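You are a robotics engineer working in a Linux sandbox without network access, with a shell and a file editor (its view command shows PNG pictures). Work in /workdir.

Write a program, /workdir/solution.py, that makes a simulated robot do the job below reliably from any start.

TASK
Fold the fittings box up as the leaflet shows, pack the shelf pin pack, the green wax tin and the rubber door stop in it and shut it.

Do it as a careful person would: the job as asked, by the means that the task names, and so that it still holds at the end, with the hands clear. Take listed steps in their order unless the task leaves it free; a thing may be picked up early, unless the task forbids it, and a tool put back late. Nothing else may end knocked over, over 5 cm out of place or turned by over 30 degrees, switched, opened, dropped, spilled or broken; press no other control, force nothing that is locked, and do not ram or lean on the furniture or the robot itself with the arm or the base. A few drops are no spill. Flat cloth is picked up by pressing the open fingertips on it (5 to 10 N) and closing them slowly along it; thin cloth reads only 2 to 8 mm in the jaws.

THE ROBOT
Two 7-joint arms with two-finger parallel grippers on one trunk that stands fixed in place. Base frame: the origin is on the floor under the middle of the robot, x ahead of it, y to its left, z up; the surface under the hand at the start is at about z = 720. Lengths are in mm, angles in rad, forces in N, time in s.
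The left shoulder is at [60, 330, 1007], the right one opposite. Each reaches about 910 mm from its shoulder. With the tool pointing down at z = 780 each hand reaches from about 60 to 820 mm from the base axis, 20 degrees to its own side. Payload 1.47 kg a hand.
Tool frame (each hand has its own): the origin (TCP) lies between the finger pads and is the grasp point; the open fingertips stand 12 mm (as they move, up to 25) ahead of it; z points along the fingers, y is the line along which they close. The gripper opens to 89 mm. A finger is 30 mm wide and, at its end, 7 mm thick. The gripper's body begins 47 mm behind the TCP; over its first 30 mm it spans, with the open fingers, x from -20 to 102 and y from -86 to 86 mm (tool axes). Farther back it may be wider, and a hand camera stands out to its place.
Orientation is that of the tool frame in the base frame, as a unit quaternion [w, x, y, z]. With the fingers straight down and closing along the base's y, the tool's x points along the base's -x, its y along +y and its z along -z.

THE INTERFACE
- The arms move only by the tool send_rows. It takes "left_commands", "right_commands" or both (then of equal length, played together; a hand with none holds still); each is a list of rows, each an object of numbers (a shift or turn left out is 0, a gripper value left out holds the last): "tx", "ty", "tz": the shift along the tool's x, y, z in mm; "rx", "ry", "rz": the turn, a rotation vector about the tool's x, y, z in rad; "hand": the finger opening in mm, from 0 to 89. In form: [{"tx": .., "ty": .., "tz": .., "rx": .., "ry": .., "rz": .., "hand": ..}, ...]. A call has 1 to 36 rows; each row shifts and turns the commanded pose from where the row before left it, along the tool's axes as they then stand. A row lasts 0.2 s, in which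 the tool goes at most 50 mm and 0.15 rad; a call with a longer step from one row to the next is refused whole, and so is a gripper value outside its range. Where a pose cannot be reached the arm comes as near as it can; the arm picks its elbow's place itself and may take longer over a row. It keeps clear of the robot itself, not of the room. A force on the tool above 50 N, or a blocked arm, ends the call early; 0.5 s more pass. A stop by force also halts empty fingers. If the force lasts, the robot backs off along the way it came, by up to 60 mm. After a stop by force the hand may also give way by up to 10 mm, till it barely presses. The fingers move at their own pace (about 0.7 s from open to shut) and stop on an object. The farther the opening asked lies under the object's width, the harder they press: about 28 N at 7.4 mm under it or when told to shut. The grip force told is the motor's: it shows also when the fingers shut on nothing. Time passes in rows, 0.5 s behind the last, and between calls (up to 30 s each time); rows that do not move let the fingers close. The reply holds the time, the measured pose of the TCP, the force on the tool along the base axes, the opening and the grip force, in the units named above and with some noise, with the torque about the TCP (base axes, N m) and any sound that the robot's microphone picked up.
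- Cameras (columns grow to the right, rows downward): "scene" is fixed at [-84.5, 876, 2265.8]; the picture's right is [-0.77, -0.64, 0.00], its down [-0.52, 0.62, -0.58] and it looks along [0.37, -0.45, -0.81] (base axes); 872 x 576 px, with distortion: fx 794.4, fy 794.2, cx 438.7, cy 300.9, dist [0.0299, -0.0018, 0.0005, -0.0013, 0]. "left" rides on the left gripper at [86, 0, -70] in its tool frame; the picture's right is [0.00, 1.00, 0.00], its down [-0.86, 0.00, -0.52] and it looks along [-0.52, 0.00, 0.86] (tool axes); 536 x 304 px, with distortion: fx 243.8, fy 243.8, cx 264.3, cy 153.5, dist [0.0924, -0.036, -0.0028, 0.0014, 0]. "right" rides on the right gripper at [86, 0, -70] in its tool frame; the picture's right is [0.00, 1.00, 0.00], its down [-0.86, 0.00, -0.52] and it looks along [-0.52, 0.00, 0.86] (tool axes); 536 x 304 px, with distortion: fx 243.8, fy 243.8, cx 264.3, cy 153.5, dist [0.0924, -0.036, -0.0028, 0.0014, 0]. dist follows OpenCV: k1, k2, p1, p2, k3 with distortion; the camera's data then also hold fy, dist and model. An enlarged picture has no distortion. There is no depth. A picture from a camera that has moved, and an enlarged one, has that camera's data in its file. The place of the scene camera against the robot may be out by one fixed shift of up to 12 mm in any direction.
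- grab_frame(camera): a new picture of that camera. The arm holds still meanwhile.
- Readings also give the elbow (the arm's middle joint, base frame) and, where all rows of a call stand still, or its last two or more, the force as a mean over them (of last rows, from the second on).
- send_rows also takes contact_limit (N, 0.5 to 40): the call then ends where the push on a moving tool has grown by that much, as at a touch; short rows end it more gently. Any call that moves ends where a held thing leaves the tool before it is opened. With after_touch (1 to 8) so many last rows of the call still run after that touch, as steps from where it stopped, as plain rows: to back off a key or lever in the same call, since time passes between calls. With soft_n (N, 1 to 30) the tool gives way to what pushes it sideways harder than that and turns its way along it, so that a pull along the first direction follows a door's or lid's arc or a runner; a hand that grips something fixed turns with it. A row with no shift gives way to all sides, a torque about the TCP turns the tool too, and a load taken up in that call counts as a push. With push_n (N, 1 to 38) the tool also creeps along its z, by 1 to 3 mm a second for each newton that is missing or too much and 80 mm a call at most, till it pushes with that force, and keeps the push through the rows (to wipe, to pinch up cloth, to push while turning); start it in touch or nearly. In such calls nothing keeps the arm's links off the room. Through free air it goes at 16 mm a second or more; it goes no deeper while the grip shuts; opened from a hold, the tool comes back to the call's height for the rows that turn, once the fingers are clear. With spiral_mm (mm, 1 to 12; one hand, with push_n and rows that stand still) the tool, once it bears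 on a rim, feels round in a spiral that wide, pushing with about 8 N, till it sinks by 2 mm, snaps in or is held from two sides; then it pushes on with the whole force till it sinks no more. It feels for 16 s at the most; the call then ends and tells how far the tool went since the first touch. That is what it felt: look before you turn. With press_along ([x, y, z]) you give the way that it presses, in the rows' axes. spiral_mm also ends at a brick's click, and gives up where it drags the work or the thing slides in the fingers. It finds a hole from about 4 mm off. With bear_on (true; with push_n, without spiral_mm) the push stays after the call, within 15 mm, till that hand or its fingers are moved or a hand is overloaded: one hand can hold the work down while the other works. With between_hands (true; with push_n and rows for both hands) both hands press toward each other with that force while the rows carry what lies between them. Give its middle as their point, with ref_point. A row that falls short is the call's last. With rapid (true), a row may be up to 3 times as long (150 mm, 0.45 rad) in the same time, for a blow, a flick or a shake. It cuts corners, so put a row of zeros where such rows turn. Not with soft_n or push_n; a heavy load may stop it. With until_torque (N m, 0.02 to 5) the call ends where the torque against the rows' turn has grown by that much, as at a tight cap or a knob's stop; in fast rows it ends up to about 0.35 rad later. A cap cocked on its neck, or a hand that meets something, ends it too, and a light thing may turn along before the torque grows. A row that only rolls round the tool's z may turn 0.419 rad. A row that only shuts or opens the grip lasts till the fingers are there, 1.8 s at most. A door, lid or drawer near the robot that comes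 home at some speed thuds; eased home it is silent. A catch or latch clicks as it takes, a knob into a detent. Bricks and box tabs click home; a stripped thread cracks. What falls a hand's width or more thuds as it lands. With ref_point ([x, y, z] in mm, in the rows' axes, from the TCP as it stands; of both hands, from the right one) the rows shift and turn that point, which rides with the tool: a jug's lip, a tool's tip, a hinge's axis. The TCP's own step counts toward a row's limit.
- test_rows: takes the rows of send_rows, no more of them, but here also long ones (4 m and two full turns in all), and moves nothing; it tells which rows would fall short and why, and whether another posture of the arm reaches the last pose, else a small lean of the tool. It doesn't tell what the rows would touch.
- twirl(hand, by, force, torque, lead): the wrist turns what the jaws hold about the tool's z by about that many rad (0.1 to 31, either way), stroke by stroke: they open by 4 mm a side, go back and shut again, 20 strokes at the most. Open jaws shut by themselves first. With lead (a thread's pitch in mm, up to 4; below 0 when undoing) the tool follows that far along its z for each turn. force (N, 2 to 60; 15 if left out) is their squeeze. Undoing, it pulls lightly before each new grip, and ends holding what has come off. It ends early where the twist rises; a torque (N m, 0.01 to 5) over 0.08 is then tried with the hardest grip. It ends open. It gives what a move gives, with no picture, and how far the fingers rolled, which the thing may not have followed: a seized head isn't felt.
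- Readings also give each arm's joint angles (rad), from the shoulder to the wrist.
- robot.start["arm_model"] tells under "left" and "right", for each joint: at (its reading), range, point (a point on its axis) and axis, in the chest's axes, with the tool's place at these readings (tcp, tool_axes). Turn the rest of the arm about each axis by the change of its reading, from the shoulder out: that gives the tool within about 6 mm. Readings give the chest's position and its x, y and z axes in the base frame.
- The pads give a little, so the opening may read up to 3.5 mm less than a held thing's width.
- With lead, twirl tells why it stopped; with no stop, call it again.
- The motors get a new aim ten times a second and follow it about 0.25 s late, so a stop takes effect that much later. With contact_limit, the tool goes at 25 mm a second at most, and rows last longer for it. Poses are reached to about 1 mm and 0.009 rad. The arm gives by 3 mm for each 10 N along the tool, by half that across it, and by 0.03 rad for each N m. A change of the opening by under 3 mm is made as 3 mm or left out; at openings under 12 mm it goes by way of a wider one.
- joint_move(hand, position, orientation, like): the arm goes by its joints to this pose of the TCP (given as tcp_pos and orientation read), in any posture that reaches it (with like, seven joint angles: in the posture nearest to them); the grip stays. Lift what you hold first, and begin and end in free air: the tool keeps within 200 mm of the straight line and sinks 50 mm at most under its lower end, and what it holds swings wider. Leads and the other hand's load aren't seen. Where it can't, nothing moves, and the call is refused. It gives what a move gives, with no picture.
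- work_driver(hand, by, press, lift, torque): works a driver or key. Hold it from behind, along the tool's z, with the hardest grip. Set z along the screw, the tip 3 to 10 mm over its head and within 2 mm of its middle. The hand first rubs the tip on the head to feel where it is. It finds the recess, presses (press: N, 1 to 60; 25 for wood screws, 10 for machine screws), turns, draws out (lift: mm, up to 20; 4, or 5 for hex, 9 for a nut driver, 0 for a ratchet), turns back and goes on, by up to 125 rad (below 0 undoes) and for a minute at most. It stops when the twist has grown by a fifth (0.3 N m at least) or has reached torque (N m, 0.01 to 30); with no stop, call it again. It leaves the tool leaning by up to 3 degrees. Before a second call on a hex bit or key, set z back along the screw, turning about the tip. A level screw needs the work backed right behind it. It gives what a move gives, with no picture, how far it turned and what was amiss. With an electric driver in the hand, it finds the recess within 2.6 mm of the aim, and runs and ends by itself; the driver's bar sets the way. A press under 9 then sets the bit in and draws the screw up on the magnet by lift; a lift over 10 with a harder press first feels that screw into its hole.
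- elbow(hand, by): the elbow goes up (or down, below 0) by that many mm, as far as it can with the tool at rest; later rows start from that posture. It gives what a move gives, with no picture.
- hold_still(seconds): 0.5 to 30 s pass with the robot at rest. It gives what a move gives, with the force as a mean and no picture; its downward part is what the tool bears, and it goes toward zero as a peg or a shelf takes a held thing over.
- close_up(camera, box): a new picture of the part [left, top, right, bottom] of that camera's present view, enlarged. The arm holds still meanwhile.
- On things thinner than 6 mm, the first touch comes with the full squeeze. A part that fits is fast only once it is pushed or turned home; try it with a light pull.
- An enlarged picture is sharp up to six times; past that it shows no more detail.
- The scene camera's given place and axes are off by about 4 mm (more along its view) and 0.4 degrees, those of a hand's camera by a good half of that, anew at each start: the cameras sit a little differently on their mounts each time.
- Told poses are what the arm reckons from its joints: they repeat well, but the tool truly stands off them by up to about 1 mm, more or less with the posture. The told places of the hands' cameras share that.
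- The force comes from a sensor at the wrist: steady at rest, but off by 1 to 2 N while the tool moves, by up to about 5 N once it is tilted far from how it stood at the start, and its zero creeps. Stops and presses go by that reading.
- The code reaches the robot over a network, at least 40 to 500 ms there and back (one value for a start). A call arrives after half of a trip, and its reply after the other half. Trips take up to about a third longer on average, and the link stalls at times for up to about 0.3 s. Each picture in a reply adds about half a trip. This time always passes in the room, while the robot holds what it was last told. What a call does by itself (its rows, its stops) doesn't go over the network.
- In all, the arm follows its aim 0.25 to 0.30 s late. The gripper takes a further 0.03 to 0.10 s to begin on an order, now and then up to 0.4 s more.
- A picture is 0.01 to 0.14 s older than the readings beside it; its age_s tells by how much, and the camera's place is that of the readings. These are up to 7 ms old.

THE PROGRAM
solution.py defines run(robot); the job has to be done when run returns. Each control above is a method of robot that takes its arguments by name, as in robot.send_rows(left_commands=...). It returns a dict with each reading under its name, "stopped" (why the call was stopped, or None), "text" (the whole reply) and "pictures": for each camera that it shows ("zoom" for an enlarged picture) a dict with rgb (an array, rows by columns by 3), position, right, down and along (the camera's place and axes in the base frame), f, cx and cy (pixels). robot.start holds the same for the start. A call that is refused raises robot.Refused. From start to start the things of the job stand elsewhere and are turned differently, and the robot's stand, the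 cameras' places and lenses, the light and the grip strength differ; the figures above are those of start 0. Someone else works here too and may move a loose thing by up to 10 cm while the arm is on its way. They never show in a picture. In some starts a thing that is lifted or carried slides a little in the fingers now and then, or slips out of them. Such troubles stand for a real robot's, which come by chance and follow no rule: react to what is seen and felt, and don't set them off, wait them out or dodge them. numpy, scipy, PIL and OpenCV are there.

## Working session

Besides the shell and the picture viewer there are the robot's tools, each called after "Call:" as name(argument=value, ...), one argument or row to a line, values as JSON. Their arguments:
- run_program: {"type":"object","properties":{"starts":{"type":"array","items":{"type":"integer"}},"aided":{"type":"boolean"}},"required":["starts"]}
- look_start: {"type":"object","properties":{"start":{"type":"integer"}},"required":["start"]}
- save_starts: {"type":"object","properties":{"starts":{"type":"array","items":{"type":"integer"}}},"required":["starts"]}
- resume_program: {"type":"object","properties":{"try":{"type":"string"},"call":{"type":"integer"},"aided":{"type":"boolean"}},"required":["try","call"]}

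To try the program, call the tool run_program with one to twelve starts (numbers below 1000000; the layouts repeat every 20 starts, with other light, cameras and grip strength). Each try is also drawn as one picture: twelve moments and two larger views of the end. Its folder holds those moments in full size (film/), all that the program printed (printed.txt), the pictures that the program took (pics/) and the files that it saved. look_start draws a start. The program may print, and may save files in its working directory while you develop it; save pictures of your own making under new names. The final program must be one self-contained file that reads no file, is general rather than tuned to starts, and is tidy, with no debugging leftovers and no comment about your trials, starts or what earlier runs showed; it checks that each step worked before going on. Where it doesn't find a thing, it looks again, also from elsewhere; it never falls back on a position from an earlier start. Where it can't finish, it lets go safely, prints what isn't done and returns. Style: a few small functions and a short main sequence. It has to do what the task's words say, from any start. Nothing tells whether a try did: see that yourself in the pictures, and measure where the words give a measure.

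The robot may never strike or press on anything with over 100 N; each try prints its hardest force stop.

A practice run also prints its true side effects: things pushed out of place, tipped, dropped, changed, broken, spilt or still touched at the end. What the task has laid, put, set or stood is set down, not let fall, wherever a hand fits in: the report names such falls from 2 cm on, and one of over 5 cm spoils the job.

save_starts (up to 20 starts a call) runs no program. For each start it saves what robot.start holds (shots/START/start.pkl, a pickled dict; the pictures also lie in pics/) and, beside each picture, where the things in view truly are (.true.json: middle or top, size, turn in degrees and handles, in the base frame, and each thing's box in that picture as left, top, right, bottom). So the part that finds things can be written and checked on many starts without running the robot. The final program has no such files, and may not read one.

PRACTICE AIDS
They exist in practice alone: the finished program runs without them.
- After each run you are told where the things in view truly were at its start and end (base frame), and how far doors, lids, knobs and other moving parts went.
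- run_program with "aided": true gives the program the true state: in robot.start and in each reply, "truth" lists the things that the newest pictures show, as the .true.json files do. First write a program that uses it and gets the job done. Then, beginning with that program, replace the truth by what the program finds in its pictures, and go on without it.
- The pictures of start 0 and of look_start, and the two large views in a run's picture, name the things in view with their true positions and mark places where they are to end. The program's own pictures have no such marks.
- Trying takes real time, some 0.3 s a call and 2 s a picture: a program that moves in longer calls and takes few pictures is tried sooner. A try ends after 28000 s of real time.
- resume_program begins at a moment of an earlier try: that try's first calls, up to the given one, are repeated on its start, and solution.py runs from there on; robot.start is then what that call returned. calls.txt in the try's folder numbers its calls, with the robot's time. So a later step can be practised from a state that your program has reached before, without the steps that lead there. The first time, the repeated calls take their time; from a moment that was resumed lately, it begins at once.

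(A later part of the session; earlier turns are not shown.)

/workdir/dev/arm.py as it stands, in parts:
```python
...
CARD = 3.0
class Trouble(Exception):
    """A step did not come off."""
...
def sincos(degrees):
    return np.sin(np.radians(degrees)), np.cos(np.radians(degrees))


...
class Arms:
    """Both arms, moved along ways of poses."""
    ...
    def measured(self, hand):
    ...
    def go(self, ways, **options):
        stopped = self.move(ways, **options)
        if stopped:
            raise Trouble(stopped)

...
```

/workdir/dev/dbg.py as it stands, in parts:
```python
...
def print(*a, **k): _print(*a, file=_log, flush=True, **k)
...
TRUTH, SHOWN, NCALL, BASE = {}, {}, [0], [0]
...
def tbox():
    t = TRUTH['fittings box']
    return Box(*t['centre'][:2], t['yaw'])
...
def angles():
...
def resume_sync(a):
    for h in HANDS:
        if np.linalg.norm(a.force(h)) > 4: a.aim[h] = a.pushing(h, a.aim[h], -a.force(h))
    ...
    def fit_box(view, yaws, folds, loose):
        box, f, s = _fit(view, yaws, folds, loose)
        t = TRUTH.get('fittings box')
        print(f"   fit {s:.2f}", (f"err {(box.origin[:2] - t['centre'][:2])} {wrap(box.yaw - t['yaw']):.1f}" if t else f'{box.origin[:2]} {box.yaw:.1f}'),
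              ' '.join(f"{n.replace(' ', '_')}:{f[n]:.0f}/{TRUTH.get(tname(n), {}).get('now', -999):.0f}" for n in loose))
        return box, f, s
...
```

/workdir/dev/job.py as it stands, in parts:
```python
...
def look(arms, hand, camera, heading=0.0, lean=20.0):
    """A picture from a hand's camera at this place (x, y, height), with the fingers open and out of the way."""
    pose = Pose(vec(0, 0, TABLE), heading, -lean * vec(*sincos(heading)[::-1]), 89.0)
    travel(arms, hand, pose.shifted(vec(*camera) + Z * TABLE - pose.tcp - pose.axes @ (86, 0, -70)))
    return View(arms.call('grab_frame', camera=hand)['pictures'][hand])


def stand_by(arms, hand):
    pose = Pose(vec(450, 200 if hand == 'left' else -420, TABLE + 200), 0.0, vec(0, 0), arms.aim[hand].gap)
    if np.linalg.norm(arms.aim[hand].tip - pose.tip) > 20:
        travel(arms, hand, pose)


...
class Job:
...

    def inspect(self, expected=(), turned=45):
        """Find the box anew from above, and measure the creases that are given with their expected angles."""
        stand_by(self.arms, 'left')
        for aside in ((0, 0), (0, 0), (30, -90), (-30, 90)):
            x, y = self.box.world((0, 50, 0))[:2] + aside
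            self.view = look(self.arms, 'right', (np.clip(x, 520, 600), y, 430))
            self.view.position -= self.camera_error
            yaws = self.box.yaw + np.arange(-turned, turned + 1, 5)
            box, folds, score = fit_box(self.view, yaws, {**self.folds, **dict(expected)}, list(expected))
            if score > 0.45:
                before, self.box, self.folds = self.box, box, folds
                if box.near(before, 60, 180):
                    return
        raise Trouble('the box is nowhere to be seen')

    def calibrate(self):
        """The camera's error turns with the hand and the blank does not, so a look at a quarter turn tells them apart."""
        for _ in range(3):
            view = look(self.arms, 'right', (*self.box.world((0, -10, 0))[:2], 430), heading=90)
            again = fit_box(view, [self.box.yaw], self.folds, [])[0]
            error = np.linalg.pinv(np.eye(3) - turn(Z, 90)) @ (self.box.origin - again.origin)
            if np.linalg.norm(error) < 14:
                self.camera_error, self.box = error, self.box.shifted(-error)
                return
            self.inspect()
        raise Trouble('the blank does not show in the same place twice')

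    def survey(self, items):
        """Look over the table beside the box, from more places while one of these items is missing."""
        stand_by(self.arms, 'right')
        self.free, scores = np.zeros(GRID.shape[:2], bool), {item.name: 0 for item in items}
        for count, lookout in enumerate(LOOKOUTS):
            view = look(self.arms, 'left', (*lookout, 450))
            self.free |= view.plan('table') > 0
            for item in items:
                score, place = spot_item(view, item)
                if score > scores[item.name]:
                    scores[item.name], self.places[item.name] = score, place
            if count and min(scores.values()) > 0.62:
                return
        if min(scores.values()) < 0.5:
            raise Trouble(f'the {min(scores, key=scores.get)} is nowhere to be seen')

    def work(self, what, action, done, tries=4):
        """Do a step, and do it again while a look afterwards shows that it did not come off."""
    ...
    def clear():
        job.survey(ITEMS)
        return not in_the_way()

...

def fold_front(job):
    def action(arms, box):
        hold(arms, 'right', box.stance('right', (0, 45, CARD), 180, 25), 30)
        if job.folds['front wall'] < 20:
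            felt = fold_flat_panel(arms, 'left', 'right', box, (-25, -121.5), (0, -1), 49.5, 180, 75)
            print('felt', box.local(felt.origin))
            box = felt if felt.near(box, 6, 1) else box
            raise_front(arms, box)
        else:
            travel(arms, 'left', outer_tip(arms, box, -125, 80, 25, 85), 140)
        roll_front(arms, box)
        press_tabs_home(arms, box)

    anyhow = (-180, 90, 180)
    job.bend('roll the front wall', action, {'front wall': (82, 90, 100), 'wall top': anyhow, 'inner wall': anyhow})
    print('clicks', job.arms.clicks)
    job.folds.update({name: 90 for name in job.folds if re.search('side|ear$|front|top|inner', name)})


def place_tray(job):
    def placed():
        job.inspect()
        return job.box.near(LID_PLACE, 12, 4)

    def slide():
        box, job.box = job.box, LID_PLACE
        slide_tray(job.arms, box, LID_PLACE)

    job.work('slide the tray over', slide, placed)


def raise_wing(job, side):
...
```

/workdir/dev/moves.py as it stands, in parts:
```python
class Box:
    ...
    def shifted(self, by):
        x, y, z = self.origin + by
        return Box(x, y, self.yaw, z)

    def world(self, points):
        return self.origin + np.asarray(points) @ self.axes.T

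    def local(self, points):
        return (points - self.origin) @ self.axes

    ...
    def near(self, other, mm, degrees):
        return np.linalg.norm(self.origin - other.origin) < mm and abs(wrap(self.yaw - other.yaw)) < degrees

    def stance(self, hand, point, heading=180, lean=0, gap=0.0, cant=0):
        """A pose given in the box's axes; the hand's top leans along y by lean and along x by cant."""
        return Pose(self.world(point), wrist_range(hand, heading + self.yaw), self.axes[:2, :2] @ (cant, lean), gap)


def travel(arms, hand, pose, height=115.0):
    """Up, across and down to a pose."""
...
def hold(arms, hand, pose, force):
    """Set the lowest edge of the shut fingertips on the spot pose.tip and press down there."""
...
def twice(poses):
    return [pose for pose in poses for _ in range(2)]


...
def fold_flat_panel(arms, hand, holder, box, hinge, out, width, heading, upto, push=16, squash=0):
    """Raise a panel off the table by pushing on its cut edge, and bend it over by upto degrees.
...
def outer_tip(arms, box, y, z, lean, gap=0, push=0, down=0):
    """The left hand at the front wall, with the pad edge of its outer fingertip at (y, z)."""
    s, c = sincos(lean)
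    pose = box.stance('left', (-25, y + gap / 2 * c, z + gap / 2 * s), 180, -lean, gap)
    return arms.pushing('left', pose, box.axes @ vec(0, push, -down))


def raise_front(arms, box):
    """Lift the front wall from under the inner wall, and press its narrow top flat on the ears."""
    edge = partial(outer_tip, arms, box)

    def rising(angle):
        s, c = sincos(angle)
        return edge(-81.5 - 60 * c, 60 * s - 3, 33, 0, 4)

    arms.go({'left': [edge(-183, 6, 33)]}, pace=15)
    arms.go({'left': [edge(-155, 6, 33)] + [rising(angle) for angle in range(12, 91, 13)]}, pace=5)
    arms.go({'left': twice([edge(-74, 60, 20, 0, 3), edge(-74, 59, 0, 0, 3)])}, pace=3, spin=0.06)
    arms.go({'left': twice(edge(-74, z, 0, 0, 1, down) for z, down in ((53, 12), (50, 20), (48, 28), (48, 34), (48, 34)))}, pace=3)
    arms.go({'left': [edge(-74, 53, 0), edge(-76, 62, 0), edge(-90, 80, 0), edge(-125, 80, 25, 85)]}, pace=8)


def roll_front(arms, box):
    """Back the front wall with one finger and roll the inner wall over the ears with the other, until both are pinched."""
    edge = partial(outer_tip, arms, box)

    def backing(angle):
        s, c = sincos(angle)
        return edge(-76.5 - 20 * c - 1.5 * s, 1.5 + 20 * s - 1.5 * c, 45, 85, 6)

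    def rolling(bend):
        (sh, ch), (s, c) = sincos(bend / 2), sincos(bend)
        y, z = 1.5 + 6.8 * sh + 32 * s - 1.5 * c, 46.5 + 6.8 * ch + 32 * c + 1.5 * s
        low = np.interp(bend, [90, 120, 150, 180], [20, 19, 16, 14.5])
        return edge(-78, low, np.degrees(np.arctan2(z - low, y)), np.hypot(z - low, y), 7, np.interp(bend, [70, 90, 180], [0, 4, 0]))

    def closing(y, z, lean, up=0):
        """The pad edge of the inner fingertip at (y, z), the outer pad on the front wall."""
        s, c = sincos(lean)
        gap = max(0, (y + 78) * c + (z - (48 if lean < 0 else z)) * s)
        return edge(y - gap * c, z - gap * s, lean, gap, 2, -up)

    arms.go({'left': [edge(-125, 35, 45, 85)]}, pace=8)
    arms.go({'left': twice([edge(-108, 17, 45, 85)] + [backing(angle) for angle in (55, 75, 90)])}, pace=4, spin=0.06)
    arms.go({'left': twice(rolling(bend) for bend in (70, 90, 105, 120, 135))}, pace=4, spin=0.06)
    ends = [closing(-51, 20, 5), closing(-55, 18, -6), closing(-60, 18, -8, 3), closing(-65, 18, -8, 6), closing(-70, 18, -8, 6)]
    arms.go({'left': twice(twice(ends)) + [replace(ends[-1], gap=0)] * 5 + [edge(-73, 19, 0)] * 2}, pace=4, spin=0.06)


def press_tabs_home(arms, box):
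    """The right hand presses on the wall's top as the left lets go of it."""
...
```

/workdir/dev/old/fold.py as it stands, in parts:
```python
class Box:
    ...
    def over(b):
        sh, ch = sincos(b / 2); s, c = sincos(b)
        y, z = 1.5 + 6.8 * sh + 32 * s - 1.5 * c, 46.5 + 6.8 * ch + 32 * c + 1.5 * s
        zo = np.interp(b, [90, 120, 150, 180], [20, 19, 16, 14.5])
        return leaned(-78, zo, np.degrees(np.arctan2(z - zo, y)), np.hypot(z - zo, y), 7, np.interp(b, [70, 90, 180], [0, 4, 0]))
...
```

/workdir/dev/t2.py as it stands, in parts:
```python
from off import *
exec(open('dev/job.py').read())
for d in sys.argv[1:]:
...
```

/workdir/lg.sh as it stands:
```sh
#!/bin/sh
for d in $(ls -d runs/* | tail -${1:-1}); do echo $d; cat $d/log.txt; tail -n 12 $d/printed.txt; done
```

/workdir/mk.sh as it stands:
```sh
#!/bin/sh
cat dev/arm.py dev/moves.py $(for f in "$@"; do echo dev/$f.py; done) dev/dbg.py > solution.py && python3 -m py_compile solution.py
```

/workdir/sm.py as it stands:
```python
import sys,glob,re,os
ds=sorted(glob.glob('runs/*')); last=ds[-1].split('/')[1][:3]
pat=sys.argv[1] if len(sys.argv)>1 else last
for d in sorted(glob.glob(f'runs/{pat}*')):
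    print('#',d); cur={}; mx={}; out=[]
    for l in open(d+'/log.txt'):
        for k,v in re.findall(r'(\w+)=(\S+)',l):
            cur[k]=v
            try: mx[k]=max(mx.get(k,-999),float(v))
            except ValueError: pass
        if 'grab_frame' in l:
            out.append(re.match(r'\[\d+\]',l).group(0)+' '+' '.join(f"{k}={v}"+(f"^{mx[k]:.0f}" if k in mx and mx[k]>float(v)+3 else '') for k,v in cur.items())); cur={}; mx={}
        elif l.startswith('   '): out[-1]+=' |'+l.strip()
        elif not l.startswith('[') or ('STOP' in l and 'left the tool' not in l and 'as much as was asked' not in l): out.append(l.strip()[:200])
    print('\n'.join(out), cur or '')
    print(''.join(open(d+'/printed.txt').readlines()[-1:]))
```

```bash
cd /workdir && cat > dev/e.py <<'EOF'

Y0 = -78

def run(robot):
    arms = Arms(robot); resume_sync(arms); BASE[0] = 223
    arms.aim['left'] = replace(arms.aim['left'], gap=0); arms.aim['right'] = replace(arms.aim['right'], gap=0)
    box = tbox()
    edge = partial(outer_tip, arms, box)
    y = Y0
    arms.go({'left': twice([edge(y, 60, 20, 0, 3), edge(y, 59, 0, 0, 3)])}, pace=3, spin=0.06)
    arms.go({'left': twice(edge(y, z, 0, 0, 1, down) for z, down in ((53, 12), (50, 20), (48, 28)))}, pace=3)
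    for y in np.arange(Y0, Y0 + 10, 1.5):
        arms.go({'left': [edge(y, 48, 0, 0, 1, 30)] * 4}, pace=3)
        if arms.measured('left').tip[2] < box.origin[2] + 51:
            break
    arms.go({'left': [edge(-74, 53, 0), edge(-76, 62, 0), edge(-90, 80, 0), edge(-125, 80, 25, 85)]}, pace=8)
    roll_front(arms, box)
    press_tabs_home(arms, box)
EOF
./mk.sh e
```

```text
(no output)
```

Call:
resume_program(
  try="063_start7",
  call=223,
  aided=true,
)

```text
start 7: the program ran to its end; ended at 573 s after 21 calls; force stops 0; side effects: none; picture: runs/067_start7/film.png
truly, at the start (base frame, mm): fittings box middle [529.0, -193.0, 721.0], turned -154.0 degrees; shelf pin pack middle [536.0, 47.0, 733.0], turned -108.0 degrees; fittings box inside top [530.0, -195.0, 723.0], turned -154.0 degrees; green wax tin middle [590.0, 141.0, 732.0], turned -83.0 degrees; rubber door stop middle [423.0, -34.0, 735.0], turned 11.0 degrees; watch cushion middle [593.0, 220.0, 737.0], turned -90.0 degrees; ring pad middle [673.0, 220.0, 735.0], turned -90.0 degrees; short divider middle [565.0, 290.0, 753.0], turned 0.0 degrees; short divider middle [565.0, 320.0, 753.0], turned 0.0 degrees; watch cushion middle [513.0, 220.0, 737.0], turned -90.0 degrees; short divider middle [565.0, 350.0, 753.0], turned 0.0 degrees; fittings box right back ear middle [461.0, -336.0, 721.0], turned to 0.0 degrees (shut 90.0, open 0.0); fittings box right side middle [418.0, -248.0, 721.0], turned to 0.0 degrees (shut 90.0, open 0.0); long divider middle [565.0, 380.0, 753.0], turned 0.0 degrees; fittings box right lid wing middle [513.0, -420.0, 721.0], turned to 0.0 degrees (shut 90.0, open 0.0); fittings box back wall middle [573.0, -283.0, 721.0],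 turned to -0.0 degrees (shut 90.0, open 0.0)
truly, at the end (base frame, mm): fittings box middle [543.0, -182.0, 722.0], turned -177.0 degrees; shelf pin pack middle [453.0, 134.0, 733.0], turned -90.0 degrees; fittings box inside top [543.0, -184.0, 723.0], turned -177.0 degrees; green wax tin middle [590.0, 141.0, 732.0], turned -83.0 degrees; rubber door stop middle [671.0, 129.0, 735.0], turned -8.0 degrees; fittings box wall top middle [538.0, -109.0, 766.0], turned to 91.8 degrees (shut 90.0, open 0.0); fittings box front wall middle [538.0, -105.0, 744.0], turned to 89.4 degrees (shut 90.0, open 0.0); fittings box inner wall middle [539.0, -113.0, 744.0], turned to 87.3 degrees (shut 90.0, open 0.0); fittings box right front ear middle [466.0, -113.0, 744.0], turned to 89.6 degrees (shut 90.0, open 0.0); fittings box left front ear middle [611.0, -105.0, 744.0], turned to 89.6 degrees (shut 90.0, open 0.0); fittings box right side middle [442.0, -188.0, 744.0], turned to 91.0 degrees (shut 90.0, open 0.0); fittings box left side middle [644.0, -176.0, 744.0], turned to 90.5 degrees (shut 90.0, open 0.0); fittings box right back ear middle [471.0, -260.0, 744.0], turned to 89.9 degrees (shut 90.0, open 0.0); fittings box left back ear middle [623.0, -251.0, 744.0], turned to 89.6 degrees (shut 90.0, open 0.0); fittings box back wall middle [548.0, -281.0, 722.0], turned to -0.1 degrees (shut 90.0, open 0.0); box leaflet middle [840.0, -105.0, 846.0], turned -84.0 degrees
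truly, parts that move: fittings box right back ear turns from 90 (shut) to 0 (open) degrees: 0 at the start, 0 to 89.9 on the way, 89.9 at the end; fittings box right side turns from 90 (shut) to 0 (open) degrees: 0 at the start, 0 to 91.4 on the way, 91 at the end; fittings box right lid wing turns from 90 (shut) to 0 (open) degrees: 0 at the start, 0 to 0.1 on the way, 0.1 at the end; fittings box back wall turns from 90 (shut) to 0 (open) degrees: -0 at the start, -0.2 to -0 on the way, -0.1 at the end; fittings box inner wall turns from 90 (shut) to 0 (open) degrees: 39.9 at the start, 31.3 to 111.2 on the way, 87.3 at the end; fittings box wall top turns from 90 (shut) to 0 (open) degrees: 8 at the start, 7.1 to 91.9 on the way, 91.8 at the end; fittings box front wall turns from 90 (shut) to 0 (open) degrees: 79.4 at the start, 52 to 91 on the way, 89.4 at the end; fittings box left back ear turns from 90 (shut) to 0 (open) degrees: 89.7 at the start, 89.6 to 89.7 on the way, 89.6 at the end
```

```bash
cd /workdir && ./lg.sh | grep -v "travel:\|stand_by" | cut -c1-160
```

```text
runs/067_start7
[224]  L(-25,-77,60.4) F(0,-1,3) R(-2,43,3.6) F(-0,2,31)  front_wall=88 inner_wall=40 Lback_ear=90 Lfront_ear=90 Lside=91 Rback_ear=90 Rfront_ear=90 Rside=91 wa
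[225]  L(-25,-76,54.1) F(4,-5,35) R(-1,43,3.7) F(-2,2,30)  front_wall=91 inner_wall=45 Lfront_ear=94 Rfront_ear=94 wall_top=16 
[226]  L(-25,-76,54.0) F(3,-4,37) R(-1,43,3.7) F(-2,2,29)  Lfront_ear=95 Rfront_ear=95 wall_top=17 
[227]  L(-26,-75,53.5) F(4,-4,36) R(-1,43,3.7) F(-2,2,30)  inner_wall=45 Lfront_ear=100 Rfront_ear=100 wall_top=22 
[228]  L(-25,-72,49.3) F(-0,2,28) R(-2,43,3.7) F(-1,2,30)  inner_wall=33 Lfront_ear=95 Rfront_ear=95 wall_top=72 
[229]  L(-25,-87,96.6) F(0,-1,0) w84.5 R(-2,43,3.6) F(-0,2,31)  front_wall=52 inner_wall=31 Lfront_ear=90 Rfront_ear=89 wall_top=40 
[230] roll_front:454 L(-25,-95,63.5) F(0,-0,1) w84.5 R(-2,43,3.6) F(-1,2,31)   
[231] roll_front:455 L(-24,-49,50.0) F(1,-5,-1) w85.6 R(-2,43,3.6) F(-0,2,31)  front_wall=84 
[232] roll_front:456 L(-24,-61,22.9) F(2,-5,4) w33.6 R(-2,43,3.6) F(-0,2,31)  front_wall=90 inner_wall=55 Rfront_ear=90 wall_top=76 
[233] roll_front:458 L(-24,-74,21.1) F(4,-2,3) w9.6 R(-1,43,3.6) F(-1,2,31)  inner_wall=111 wall_top=69 
[234] release:287<press_tabs_home:463 L(-24,-73,21.1) F(2,0,3) w9.2 R(0,43,113.7) F(-0,0,0)  box=(542,-182,722,183,0) 
[237] hold:280<press_tabs_home:464 L(-24,-73,21.1) F(1,-0,3) w9.2 R(76,-73,60.2) F(-0,0,1)   
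[238] hold:281<press_tabs_home:464 L(-24,-73,21.1) F(0,0,3) w9.2 R(76,-73,50.1) F(-1,0,9)   
[239] press:273<hold:282 L(-24,-74,19.8) F(-2,2,2) w9.6 R(76,-73,49.0) F(2,1,26)  front_wall=90 inner_wall=100 wall_top=81 
   >> heard: click, click
[240] press:273<hold:282 L(-24,-74,19.7) F(-2,2,2) w9.6 R(76,-73,49.0) F(2,1,30)   
[241] press_tabs_home:466 L(-22,-74,18.0) F(0,-0,0) w29.5 R(76,-73,47.9) F(1,1,28)  inner_wall=90 wall_top=89 
[242] press:273<press_tabs_home:467 R(76,-72,47.6) F(2,1,36)  inner_wall=88 wall_top=92 
[243] press_tabs_home:468 L(-22,-74,108.4) F(0,-0,-1) w29.5 R(76,-72,47.5) F(2,1,36)   
[244] release:287<press_tabs_home:469 R(76,-72,114.8) F(-0,-0,-0)   
```

```bash
cd /workdir && python3 - <<'EOF'
import re
m=open('dev/moves.py').read()
old=m[m.index("def raise_front"):m.index("def roll_front")]
new='''def raise_front(arms, box):
    """Lift the front wall from under the inner wall, then bear on its narrow top and edge inward until that tips over."""
    edge = partial(outer_tip, arms, box)

    def rising(angle):
        s, c = sincos(angle)
        return edge(-81.5 - 60 * c, 60 * s - 3, 33, 0, 4)

    arms.go({'left': [edge(-183, 6, 33)]}, pace=15)
    arms.go({'left': [edge(-155, 6, 33)] + [rising(angle) for angle in range(12, 91, 13)]}, pace=5)
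    arms.go({'left': twice([edge(-75, 60, 20, 0, 3), edge(-75, 59, 0, 0, 3)])}, pace=3, spin=0.06)
    arms.go({'left': twice(edge(-75, z, 0, 0, 1, down) for z, down in ((53, 12), (50, 20), (48, 28)))}, pace=3)
    for y in np.arange(-75, -64, 1.5):
        arms.go({'left': [edge(y, 48, 0, 0, 1, 30)] * 4}, pace=3)
        if box.local(arms.measured('left').tip)[2] < 51:
            arms.go({'left': [edge(-74, 53, 0), edge(-76, 62, 0), edge(-90, 80, 0), edge(-125, 80, 25, 85)]}, pace=8)
            return
    raise Trouble("the wall's top did not tip over")


'''
m=m.replace(old,new)
m=m.replace('''    arms.go({'left': twice(twice(ends)) + [replace(ends[-1], gap=0)] * 5 + [edge(-73, 19, 0)] * 2}, pace=4, spin=0.06)
''','''    arms.go({'left': twice(twice(ends)) + [replace(ends[-1], gap=0)] * 5 + [edge(-73, 19, 0)] * 2}, pace=4, spin=0.06)
    if arms.measured('left').gap < 1.5 * CARD:
        raise Trouble('the inner wall did not roll over')
''')
open('dev/moves.py','w').write(m)

j=open('dev/job.py').read()
old=j[j.index("    def inspect"):j.index("    def survey")]
new='''    def inspect(self, expected=(), turned=45):
        """Find the box anew from above, and measure the creases that are given with their expected angles."""
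        stand_by(self.arms, 'left')
        for aside in ((0, 0), (0, 0), (30, -90), (-30, 90)):
            x, y = self.box.world((0, 50, 0))[:2] + aside
            self.view = look(self.arms, 'right', (np.clip(x, 520, 600), y, 430))
            self.view.position -= self.camera_error
            yaws = self.box.yaw + np.arange(-turned, turned + 1, 5)
            box, folds, score = fit_box(self.view, yaws, {**self.folds, **dict(expected)}, list(expected))
            if score > 0.45:
                before, self.box, self.folds = self.box, box, folds
                if box.near(before, 60, 180):
                    return stand_by(self.arms, 'right')
        raise Trouble('the box is nowhere to be seen')

    def calibrate(self):
        """The camera's error turns with the hand and the blank does not, so a look at a half turn tells them apart."""
        view = look(self.arms, 'right', (*self.box.world((0, 50, 0))[:2], 390), heading=180)
        stand_by(self.arms, 'right')
        error = (self.box.origin - fit_box(view, [self.box.yaw], self.folds, [])[0].origin) / 2
        if np.linalg.norm(error) > 12:
            raise Trouble('the blank does not show in the same place twice')
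        self.camera_error, self.box = error, self.box.shifted(-error)

'''
j=j.replace(old,new)
old=j[j.index("def fold_front"):j.index("def place_tray")]
new='''def fold_front(job):
    bent = {}

    def action():
        arms, box = job.arms, job.box
        hold(arms, 'right', box.stance('right', (0, 45, CARD), 180, 25), 30)
        if not bent:
            felt = fold_flat_panel(arms, 'left', 'right', box, (-25, -121.5), (0, -1), 49.5, 180, 75)
            print('felt', box.local(felt.origin))
            box = felt if felt.near(box, 6, 1) else box
            bent['inner wall'] = 30
        if 'wall top' not in bent:
            raise_front(arms, box)
            bent['wall top'] = 40
        else:
            travel(arms, 'left', outer_tip(arms, box, -125, 80, 25, 85), 140)
        roll_front(arms, box)
        press_tabs_home(arms, box)

    def done():
        job.inspect(dict.fromkeys(('front wall', 'wall top', 'inner wall'), 90))
        if job.folds['front wall'] < 20:
            bent.clear()
        return job.folds['front wall'] > 80

    job.work('roll the front wall', action, done)
    print('clicks', job.arms.clicks)
    job.folds.update({name: 90 for name in job.folds if re.search('side|ear$|front|top|inner', name)})


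'''
j=j.replace(old,new)
open('dev/job.py','w').write(j)
EOF
./mk.sh see job
```

```text
(no output)
```

Call:
run_program(
  starts=[8,7,2],
  aided=true,
)

```text
start 8: the program ran to its end; ended at 875 s after 420 calls; force stops 0; side effects: none; picture: runs/068_start8/film.png
truly, at the start (base frame, mm): fittings box middle [563.0, -130.0, 722.0], turned -172.0 degrees; shelf pin pack middle [653.0, 256.0, 733.0], turned 158.0 degrees; fittings box inside top [564.0, -132.0, 723.0], turned -172.0 degrees; green wax tin middle [443.0, 236.0, 732.0], turned -152.0 degrees; rubber door stop middle [737.0, 77.0, 735.0], turned -144.0 degrees; fittings box right side middle [441.0, -148.0, 722.0], turned to -0.0 degrees (shut 90.0, open 0.0); fittings box right back ear middle [455.0, -245.0, 722.0], turned to 0.0 degrees (shut 90.0, open 0.0); fittings box right front ear middle [426.0, -47.0, 722.0], turned to -0.0 degrees (shut 90.0, open 0.0); fittings box back wall middle [578.0, -228.0, 722.0], turned to -0.1 degrees (shut 90.0, open 0.0); fittings box front wall middle [549.0, -32.0, 722.0], turned to -0.0 degrees (shut 90.0, open 0.0); fittings box wall top middle [546.0, -6.0, 722.0], turned to 0.0 degrees (shut 90.0, open 0.0); fittings box right lid wing middle [479.0, -341.0, 721.0], turned to 0.0 degrees (shut 90.0, open 0.0); fittings box inner wall middle [542.0, 19.0, 722.0], turned to 0.0 degrees (shut 90.0, open 0.0); fittings box lid middle [591.0, -321.0, 721.0], turned to 0.1 degrees (shut 90.0, open 0.0); fittings box left side middle [686.0, -112.0, 722.0], turned to -0.0 degrees (shut 90.0, open 0.0); watch cushion middle [433.0, 420.0, 737.0], turned -90.0 degrees
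truly, at the end (base frame, mm): fittings box middle [534.0, -17.0, 721.0], turned -179.0 degrees; shelf pin pack middle [570.0, -17.0, 736.0], turned 91.0 degrees; fittings box inside top [534.0, -19.0, 723.0], turned -179.0 degrees; green wax tin middle [487.0, 9.0, 735.0], turned -168.0 degrees; rubber door stop middle [488.0, -48.0, 738.0], turned -168.0 degrees; fittings box wall top middle [533.0, 57.0, 767.0], turned to 90.4 degrees (shut 90.0, open 0.0); fittings box lid flap middle [533.0, 48.0, 756.0], turned to 88.8 degrees (shut 90.0, open 0.0); fittings box front wall middle [533.0, 60.0, 744.0], turned to 89.3 degrees (shut 90.0, open 0.0); fittings box inner wall middle [533.0, 53.0, 744.0], turned to 88.7 degrees (shut 90.0, open 0.0); fittings box lid middle [534.0, -24.0, 770.0], turned to 89.9 degrees (shut 90.0, open 0.0); fittings box right lid wing middle [437.0, -22.0, 753.0], turned to 89.2 degrees (shut 90.0, open 0.0); fittings box right side middle [433.0, -18.0, 744.0], turned to 90.5 degrees (shut 90.0, open 0.0); watch cushion middle [433.0, 420.0, 737.0], turned -90.0 degrees; watch cushion middle [513.0, 420.0, 737.0], turned -90.0 degrees; fittings box back wall middle [535.0, -95.0, 744.0], turned to 86.9 degrees (shut 90.0, open 0.0); watch cushion middle [593.0, 420.0, 737.0], turned -90.0 degrees
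truly, parts that move: fittings box right side turns from 90 (shut) to 0 (open) degrees: -0 at the start, -0 to 161.1 on the way, 90.5 at the end; fittings box right back ear turns from 90 (shut) to 0 (open) degrees: 0 at the start, -78.9 to 169.5 on the way, 89.4 at the end; fittings box right front ear turns from 90 (shut) to 0 (open) degrees: -0 at the start, -78.9 to 170.8 on the way, 89.6 at the end; fittings box back wall turns from 90 (shut) to 0 (open) degrees: -0.1 at the start, -0.3 to 90.6 on the way, 86.9 at the end; fittings box front wall turns from 90 (shut) to 0 (open) degrees: -0 at the start, -1 to 90.6 on the way, 89.3 at the end; fittings box wall top turns from 90 (shut) to 0 (open) degrees: 0 at the start, -0.2 to 92 on the way, 90.4 at the end; fittings box right lid wing turns from 90 (shut) to 0 (open) degrees: 0 at the start, 0 to 172 on the way, 89.2 at the end; fittings box inner wall turns from 90 (shut) to 0 (open) degrees: 0 at the start, 0 to 110.8 on the way, 88.7 at the end

start 7: the program ran to its end; ended at 1095 s after 492 calls; force stops 0; side effects: none; picture: runs/068_start7/film.png
truly, at the start (base frame, mm): fittings box middle [529.0, -193.0, 721.0], turned -154.0 degrees; shelf pin pack middle [536.0, 47.0, 733.0], turned -108.0 degrees; fittings box inside top [530.0, -195.0, 723.0], turned -154.0 degrees; green wax tin middle [590.0, 141.0, 732.0], turned -83.0 degrees; rubber door stop middle [423.0, -34.0, 735.0], turned 11.0 degrees; watch cushion middle [593.0, 220.0, 737.0], turned -90.0 degrees; ring pad middle [673.0, 220.0, 735.0], turned -90.0 degrees; short divider middle [565.0, 290.0, 753.0], turned 0.0 degrees; short divider middle [565.0, 320.0, 753.0], turned 0.0 degrees; watch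 cushion middle [513.0, 220.0, 737.0], turned -90.0 degrees; short divider middle [565.0, 350.0, 753.0], turned 0.0 degrees; fittings box right back ear middle [461.0, -336.0, 721.0], turned to 0.0 degrees (shut 90.0, open 0.0); fittings box right side middle [418.0, -248.0, 721.0], turned to 0.0 degrees (shut 90.0, open 0.0); long divider middle [565.0, 380.0, 753.0], turned 0.0 degrees; fittings box right lid wing middle [513.0, -420.0, 721.0], turned to 0.0 degrees (shut 90.0, open 0.0); fittings box back wall middle [573.0, -283.0, 721.0], turned to -0.0 degrees (shut 90.0, open 0.0)
truly, at the end (base frame, mm): fittings box middle [532.0, -17.0, 721.0], turned -179.0 degrees; shelf pin pack middle [577.0, -17.0, 736.0], turned -89.0 degrees; fittings box inside top [532.0, -18.0, 723.0], turned -179.0 degrees; green wax tin middle [491.0, 6.0, 735.0], turned -85.0 degrees; rubber door stop middle [492.0, -48.0, 738.0], turned -6.0 degrees; watch cushion middle [433.0, 220.0, 737.0], turned -90.0 degrees; watch cushion middle [513.0, 220.0, 737.0], turned -90.0 degrees; short divider middle [565.0, 290.0, 753.0], turned 0.0 degrees; fittings box wall top middle [531.0, 57.0, 766.0], turned to 91.2 degrees (shut 90.0, open 0.0); watch cushion middle [593.0, 220.0, 737.0], turned -90.0 degrees; short divider middle [565.0, 320.0, 753.0], turned 0.0 degrees; fittings box lid flap middle [531.0, 49.0, 753.0], turned to 88.1 degrees (shut 90.0, open 0.0); fittings box front wall middle [531.0, 60.0, 744.0], turned to 89.3 degrees (shut 90.0, open 0.0); fittings box inner wall middle [531.0, 53.0, 744.0], turned to 87.9 degrees (shut 90.0, open 0.0); short divider middle [565.0, 350.0, 753.0], turned 0.0 degrees; long divider middle [565.0, 380.0, 753.0], turned 0.0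 degrees
truly, parts that move: fittings box right back ear turns from 90 (shut) to 0 (open) degrees: 0 at the start, -78.9 to 171.7 on the way, 89.4 at the end; fittings box right side turns from 90 (shut) to 0 (open) degrees: 0 at the start, 0 to 161.1 on the way, 91.2 at the end; fittings box right lid wing turns from 90 (shut) to 0 (open) degrees: 0 at the start, 0 to 172 on the way, 90.1 at the end; fittings box back wall turns from 90 (shut) to 0 (open) degrees: -0 at the start, -0.2 to 90.6 on the way, 87 at the end; fittings box inner wall turns from 90 (shut) to 0 (open) degrees: 0 at the start, 0 to 109.4 on the way, 87.9 at the end; fittings box lid turns from 90 (shut) to 0 (open) degrees: -0 at the start, -1 to 91 on the way, 91 at the end; fittings box lid flap turns from 90 (shut) to 0 (open) degrees: 0 at the start, 0 to 107 on the way, 88.1 at the end; fittings box right front ear turns from 90 (shut) to 0 (open) degrees: 0 at the start, -78.9 to 167.9 on the way, 89.6 at the end

start 2: the program crashed; ended at 966 s after 408 calls; force stops 3, the hardest at 63 N; side effects: none; picture: runs/068_start2/film.png
truly, at the start (base frame, mm): fittings box middle [546.0, -156.0, 722.0], turned -138.0 degrees; shelf pin pack middle [526.0, 167.0, 733.0], turned -94.0 degrees; fittings box inside top [547.0, -157.0, 723.0], turned -138.0 degrees; green wax tin middle [596.0, 117.0, 732.0], turned 168.0 degrees; rubber door stop middle [706.0, 105.0, 735.0], turned 51.0 degrees; fittings box right side middle [454.0, -239.0, 722.0], turned to -0.0 degrees (shut 90.0, open 0.0); fittings box right back ear middle [520.0, -312.0, 722.0], turned to 0.0 degrees (shut 90.0, open 0.0); fittings box right front ear middle [386.0, -163.0, 722.0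], turned to -0.0 degrees (shut 90.0, open 0.0); fittings box back wall middle [612.0, -230.0, 722.0], turned to -0.1 degrees (shut 90.0, open 0.0); watch cushion middle [433.0, 320.0, 737.0], turned -90.0 degrees; fittings box front wall middle [480.0, -82.0, 722.0], turned to -0.0 degrees (shut 90.0, open 0.0); fittings box wall top middle [463.0, -63.0, 722.0], turned to 0.0 degrees (shut 90.0, open 0.0); watch cushion middle [513.0, 320.0, 737.0], turned -90.0 degrees; fittings box right lid wing middle [592.0, -378.0, 721.0], turned to 0.0 degrees (shut 90.0, open 0.0); fittings box inner wall middle [446.0, -44.0, 722.0], turned to 0.0 degrees (shut 90.0, open 0.0); fittings box lid middle [675.0, -300.0, 721.0], turned to 0.1 degrees (shut 90.0, open 0.0)
truly, at the end (base frame, mm): fittings box middle [568.0, -233.0, 722.0], turned -173.0 degrees; shelf pin pack middle [526.0, 167.0, 733.0], turned -94.0 degrees; fittings box inside top [568.0, -234.0, 723.0], turned -173.0 degrees; green wax tin middle [596.0, 117.0, 732.0], turned 168.0 degrees; rubber door stop middle [706.0, 105.0, 735.0], turned 51.0 degrees; fittings box right lid wing middle [478.0, -441.0, 722.0], turned to 0.2 degrees (shut 90.0, open 0.0); fittings box right back ear middle [501.0, -315.0, 743.0], turned to 88.9 degrees (shut 90.0, open 0.0); watch cushion middle [433.0, 320.0, 737.0], turned -90.0 degrees; watch cushion middle [513.0, 320.0, 737.0], turned -90.0 degrees; fittings box lid middle [591.0, -425.0, 721.0], turned to -0.0 degrees (shut 90.0, open 0.0); fittings box right side middle [467.0, -245.0, 744.0], turned to 91.5 degrees (shut 90.0, open 0.0); fittings box back wall middle [579.0, -331.0, 722.0], turned to 0.0 degrees (shut 90.0, open 0.0); fittings box lid flap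 middle [601.0, -514.0, 722.0], turned to 0.0 degrees (shut 90.0, open 0.0); watch cushion middle [593.0, 320.0, 737.0], turned -90.0 degrees; short divider middle [565.0, 390.0, 753.0], turned 0.0 degrees; fittings box left back ear middle [651.0, -297.0, 743.0], turned to 88.0 degrees (shut 90.0, open 0.0)
truly, parts that move: fittings box right side turns from 90 (shut) to 0 (open) degrees: -0 at the start, -0 to 161 on the way, 91.5 at the end; fittings box right back ear turns from 90 (shut) to 0 (open) degrees: 0 at the start, -78.9 to 168.8 on the way, 88.9 at the end; fittings box right front ear turns from 90 (shut) to 0 (open) degrees: -0 at the start, -78.9 to 168.8 on the way, 89.5 at the end; fittings box back wall turns from 90 (shut) to 0 (open) degrees: -0.1 at the start, -0.8 to 0.2 on the way, 0 at the end; fittings box front wall turns from 90 (shut) to 0 (open) degrees: -0 at the start, -0.2 to 90.7 on the way, 52.4 at the end; fittings box wall top turns from 90 (shut) to 0 (open) degrees: 0 at the start, -0.2 to 90.4 on the way, 55.4 at the end; fittings box right lid wing turns from 90 (shut) to 0 (open) degrees: 0 at the start, 0 to 0.2 on the way, 0.2 at the end; fittings box inner wall turns from 90 (shut) to 0 (open) degrees: 0 at the start, -3.5 to 78.3 on the way, 45.4 at the end
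Traceback (most recent call last):
  File "solution.py", line 1034, in run
    fold_front(job)
    ~~~~~~~~~~^^^^^
  File "solution.py", line 963, in fold_front
    job.work('roll the front wall', action, done)
    ~~~~~~~~^^^^^^^^^^^^^^^^^^^^^^^^^^^^^^^^^^^^^
  File "solution.py", line 868, in work
    raise Trouble(f'could not {what}')
<run_path>.Trouble: could not roll the front wall
```

```bash
cd /workdir && python3 sm.py | cut -c1-230
```

```text
# runs/068_start2
[5] box=(546,-156,722,222,0) pack=(526,167,733,266,0) tin=(596,117,732,168,0) stop=(706,105,735,51,0) |fit 0.67 err [ 1.4 -1. ] -0.2
[10]  |spot pack 0.89 err [0. 1.] 1 |spot tin 0.82 err [0. 1.]
[13]  |spot pack 0.87 err [0. 1.] 1 |spot tin 0.83 err [0. 1.] |spot stop 0.85 err [-2.  3.]
[18]  |fit 0.74 err [ 1.6 -1. ] -0.2
[37] box=(545,-178,722,193,0) |fit 0.90 err [ 1.  -1.4] 0.3
[56] box=(544,-176,722,187,0) |fit 0.87 err [ 1.6 -1.4] 0.4
[75] box=(541,-174,722,185,0) |fit 0.85 err [ 1.6 -1.6] -0.3
[94]  |fit 0.86 err [ 1.6 -1. ] 0.3
[99]  |fit 0.82 err [-0.6  1.6] 0.3
[128] Rside=83^161 Rback_ear=-44 Rfront_ear=-42 box=(545,-173,721,185,0) |fit 0.82 err [0. 0.] 0.2 near_side:83/83 near_front_ear:-42/-42 near_back_ear:-43/-44
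[160] Lside=84^161 box=(543,-173,721,184,0) Lback_ear=-44^-27 Lfront_ear=-43^-27 |fit 0.82 err [0.4 0. ] 0.4 far_side:84/84 far_front_ear:-44/-43 far_back_ear:-44/-44
[191] Rfront_ear=90^169 Rside=91 Rback_ear=89^169 |fit 0.83 err [0.6 0. ] 0.4 near_side:91/91 near_front_ear:91/90 near_back_ear:90/89
[222] Lfront_ear=90^169 Lside=91 Lback_ear=88^168 |fit 0.84 err [0.6 0. ] -0.6 far_side:92/91 far_front_ear:90/90 far_back_ear:89/88
felt [0.  0.4 0.1]
[258] travel:263<hold:279 L(-23,-83,25.4) F(-0,-0,3) w6.4 R(74,-88,94.8) F(6,3,13)  front_wall=78 inner_wall=1 wall_top=23 box=(553,-181,722,184,0) STOP stopped in row 3 (right hand): the force on the
Trying to roll the front wall: stopped in row 3 (right hand): the force on the tool passed its limit at 58 N (the readings are from after the stop); the commanded pose is now the measured one
[266] inner_wall=1^15 wall_top=28^75 front_wall=51^91 box=(553,-196,722,184,0) |fit 0.66 err [0.6 1.8] -0.3 front_wall:6/51 wall_top:-2/28 inner_wall:90/1
felt [-0.  37.2 -0.3]
[301] travel:263<hold:279 R(75,-88,95.8) F(6,1,10)  front_wall=80 inner_wall=1 wall_top=18 box=(563,-200,722,184,0) STOP stopped in row 3 (right hand): the force on the tool passed its limit at 63 N (
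Trying to roll the front wall: stopped in row 3 (right hand): the force on the tool passed its limit at 63 N (the readings are from after the stop); the commanded pose is now the measured one
[309] front_wall=52^91 wall_top=29^59 inner_wall=1^7 Lfront_ear=90 Rfront_ear=90 box=(563,-216,722,183,0) |fit 0.66 err [1.  1.2] 0.1 front_wall:19/52 wall_top:-11/28 inner_wall:90/1
felt [-0.  36.9  0. ]
[349] press_tabs_home:475<action:955 L(-21,-75,25.6) F(-1,0,1) w48.0 R(74,-76,49.9) F(1,-1,4)  inner_wall=52 wall_top=68 box=(566,-214,728,185,3) STOP stopped in row 4 (right hand): the force on the t
Trying to roll the front wall: stopped in row 4 (right hand): the force on the tool passed its limit at 55 N (the readings are from after the stop); the commanded pose is now the measured one
[357] front_wall=52^90 wall_top=51^90 inner_wall=27^52 Lfront_ear=89^128 Lside=92 Rfront_ear=89^126 Rside=92 box=(564,-218,722,186,0) back_wall=-0 |fit 0.65 err [ 0.4 -0.2] -0.2 front_wall:-16/52 wall_top:104/51 inner_wall:33/27
felt [-0.  37.4 -0.1]
[406] front_wall=52^90 wall_top=55^89 inner_wall=45^78 Rfront_ear=90 Lfront_ear=90 Lside=92 Rside=92 box=(568,-233,722,187,0) |fit 0.66 err [0.  1.2] -0.3 front_wall:56/52 wall_top:68/55 inner_wall:90/45 
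<run_path>.Trouble: could not roll the front wall

# runs/068_start7
[5] box=(529,-193,721,206,0) pack=(536,47,733,252,0) tin=(590,141,732,277,0) stop=(423,-34,735,11,0) |fit 0.71 err [0.4 5. ] 0.2
[10]  |spot pack 0.86 err [-4.  3.] 0 |spot tin 0.81 err [-4.  3.] |spot stop 0.87 err [-5.  8.]
[13]  |spot pack 0.86 err [-4.  1.] -3 |spot tin 0.83 err [-4.  3.] |spot stop 0.47 err [-67.  60.]
[16]  |spot pack 0.75 err [2. 3.] 3
[26] pack=(454,135,733,270,0) |spot pack 0.86 err [-4.  3.] 3 |spot tin 0.81 err [-4.  3.] |spot stop 0.87 err [-5.  6.]
[29]  |spot pack 0.80 err [-4.  3.] -3 |spot tin 0.83 err [-4.  3.]
[32]  |spot stop 0.84 err [-5.  2.]
[42] stop=(672,134,735,354,0) |spot pack 0.85 err [-4.  3.] -3 |spot tin 0.81 err [-4.  3.] |spot stop 0.86 err [-6.  2.]
[45]  |spot pack 0.79 err [-4.  3.] 3 |spot tin 0.82 err [-4.  3.] |spot stop 0.85 err [-6.  4.]
[50]  |fit 0.77 err [1. 4.] 0.2
[70] box=(534,-186,722,189,0) |fit 0.87 err [0.  5.6] -0.5
[89] box=(536,-182,722,183,0) |fit 0.86 err [0.6 5.4] 0.1
[94]  |fit 0.83 err [ 1.6 -1. ] 0.2
[123] Rside=83^161 Rback_ear=-44 Rfront_ear=-42 box=(539,-181,721,184,0) |fit 0.84 err [0.4 1.6] -0.3 near_side:82/83 near_front_ear:-42/-42 near_back_ear:-43/-44
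[156] box=(537,-181,721,183,0) Lside=83^161 Lback_ear=-44^-28 Lfront_ear=-44^-28 |fit 0.83 err [0.6 2.6] -0.1 far_side:83/83 far_front_ear:-45/-44 far_back_ear:-43/-44
[187] Rfront_ear=90^168 Rside=91 Rback_ear=90^172 |fit 0.84 err [0.6 2.4] 0.0 near_side:91/91 near_front_ear:91/90 near_back_ear:88/90
[218] Lfront_ear=90^169 Lside=91 Lback_ear=90^169 |fit 0.85 err [1. 2.] 0.1 far_side:91/91 far_front_ear:92/90 far_back_ear:90/90
felt [0.  1.7 0. ] |>> heard: click, click
[264] inner_wall=86^109 wall_top=93 box=(540,-183,721,183,0) front_wall=90 Lfront_ear=90 |fit 0.75 err [1. 2.] -0.5 front_wall:90/89 wall_top:12/93 inner_wall:90/86
clicks 2
[274] inner_wall=88 wall_top=91 box=(529,-20,722,180,0) |fit 0.75 err [0.2 1.6] -0.2
[304] Rlid_wing=93^172 |fit 0.76 err [1. 2.] 0.1 near_wing:93/93
[335] box=(531,-21,722,180,0) Llid_wing=93^172 |fit 0.74 err [0.8 2. ] -0.3 far_wing:94/93
[360] lid_flap=54^107 |fit 0.66 err [1.6 2. ] -0.2 flap:46/54
[365]  |spot pack 0.86 err [-4.  3.] 3
[368]  |spot pack 0.80 err [-4.  3.] -3
[371]  |spot pack 0.83 err [0. 5.] 0
[383] pack=(576,-22,737,270,1) |fit 0.66 err [1.  2.6] -0.2 |spot pack 0.59 err [2. 2.] 0
[388]  |spot tin 0.81 err [-4.  3.]
[391]  |spot tin 0.83 err [-4.  3.]
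[394]  |spot tin 0.78 err [0. 5.]
Trying to pack the green wax tin: the fingers missed the green wax tin
[404] tin=(515,160,732,268,0) |fit 0.66 err [1.  2.6] -0.2 |spot tin 0.70 err [1. 0.]
[409]  |spot tin 0.81 err [-5.  4.]
[412]  |spot tin 0.83 err [-3.  4.]
[415]  |spot tin 0.71 err [1. 6.]
[427] tin=(490,2,735,274,0) |fit 0.64 err [1.  2.6] -0.2 |spot tin 0.76 err [0. 2.]
[432]  |spot stop 0.87 err [-6.  2.]
[435]  |spot stop 0.84 err [-4.  4.]
[438]  |spot stop 0.87 err [0. 2.]
[450] stop=(490,-52,738,353,0) |fit 0.63 err [0.6 2.4] 0.1 |spot stop 0.73 err [2. 2.]
[489] Rlid_wing=90 stop=(492,-48,738,354,0) lid=91 back_wall=87^91 tin=(491,6,735,275,0) box=(532,-17,721,181,0) pack=(577,-17,736,271,0) lid_flap=88^104 Rback_ear=89 front_wall=89
[492]  

# runs/068_start8
[5] box=(563,-130,722,188,0) pack=(653,256,733,158,0) tin=(443,236,732,208,0) stop=(737,77,735,216,0) |fit 0.77 err [ 0.6 -1. ] 0.7
[10]  |spot pack 0.56 err [1. 2.] 1 |spot tin 0.84 err [-1.  0.]
[13]  |spot pack 0.84 err [1. 0.] 1 |spot tin 0.83 err [-1. -2.] |spot stop 0.87 err [ 1. -3.]
[18]  |fit 0.87 err [ 0.6 -1. ] 0.7
[37] box=(546,-164,722,181,0) |fit 0.89 err [ 0.4 -1. ] 0.6
[42]  |fit 0.78 err [-4.   0.6] 0.7
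[73] Rside=83^161 Rback_ear=-44 Rfront_ear=-41 box=(547,-164,722,182,0) |fit 0.81 err [-2.  0.] 0.2 near_side:81/83 near_front_ear:-41/-41 near_back_ear:-44/-44
[106] box=(545,-164,721,181,0) Lside=84^161 Lback_ear=-44^-28 Lfront_ear=-44^-28 |fit 0.83 err [-1.6  0.4] 0.2 far_side:85/84 far_front_ear:-44/-44 far_back_ear:-44/-44
[137] Rfront_ear=89^171 Rside=91 Rback_ear=89^170 front_wall=-1 |fit 0.82 err [-2.  0.] 0.0 near_side:89/91 near_front_ear:87/89 near_back_ear:90/89
[170] Lfront_ear=97^171 Lside=91 box=(543,-164,722,180,0) front_wall=-0 Lback_ear=90^171 |fit 0.84 err [-2.   0.6] 0.7 far_side:92/91 far_front_ear:90/97 far_back_ear:90/90
felt [-0.   0.6  0.5] |>> heard: click, click
[217] inner_wall=87^111 wall_top=92 front_wall=90 Lfront_ear=90^96 Lside=92 Rfront_ear=90 box=(546,-166,722,181,0) |fit 0.77 err [-2.4  1. ] 0.3 front_wall:90/89 wall_top:90/92 inner_wall:90/87
clicks 2
[227] inner_wall=89 wall_top=90 box=(533,-20,722,180,0) |fit 0.79 err [-3.  1.] 0.6
[258] Rlid_wing=93^172 box=(533,-19,722,181,0) |fit 0.78 err [-3.  1.] 0.2 near_wing:93/93
[287] Llid_wing=94^172 |fit 0.80 err [-3.   0.4] 0.7 far_wing:95/94
[312] lid_flap=54^107 |fit 0.69 err [-3.   0.8] 0.7 flap:46/54
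[317]  |spot pack 0.53 err [1. 2.] 1
[320]  |spot pack 0.82 err [1. 0.] 1
[323]  |spot pack 0.77 err [-3.  0.] 1
[335] pack=(570,-20,736,90,0) |fit 0.70 err [-3.   1.6] 0.7 |spot pack 0.81 err [-3.  0.] 0
[340]  |spot tin 0.85 err [-1.  0.]
[343]  |spot tin 0.83 err [-1. -2.]
[346]  |spot tin 0.79 err [-1.  2.]
[358] tin=(488,6,735,191,0) |fit 0.67 err [-2.6  1.4] 0.7 |spot tin 0.76 err [-2.  0.]
[363] 
[366]  |spot stop 0.87 err [ 1. -3.]
[369]  |spot stop 0.89 err [-1. -1.]
[381] stop=(489,-51,738,191,0) box=(535,-20,721,180,0) |fit 0.67 err [-3.   1.4] 0.5 |spot stop 0.76 err [-1.  1.]
[417] Rlid_wing=89 front_wall=89 lid=90 Rback_ear=89 back_wall=87^91 box=(534,-18,721,180,0) pack=(570,-18,736,90,0) tin=(487,9,735,192,0) stop=(488,-48,738,192,0) lid_flap=89^108
[420]  
```

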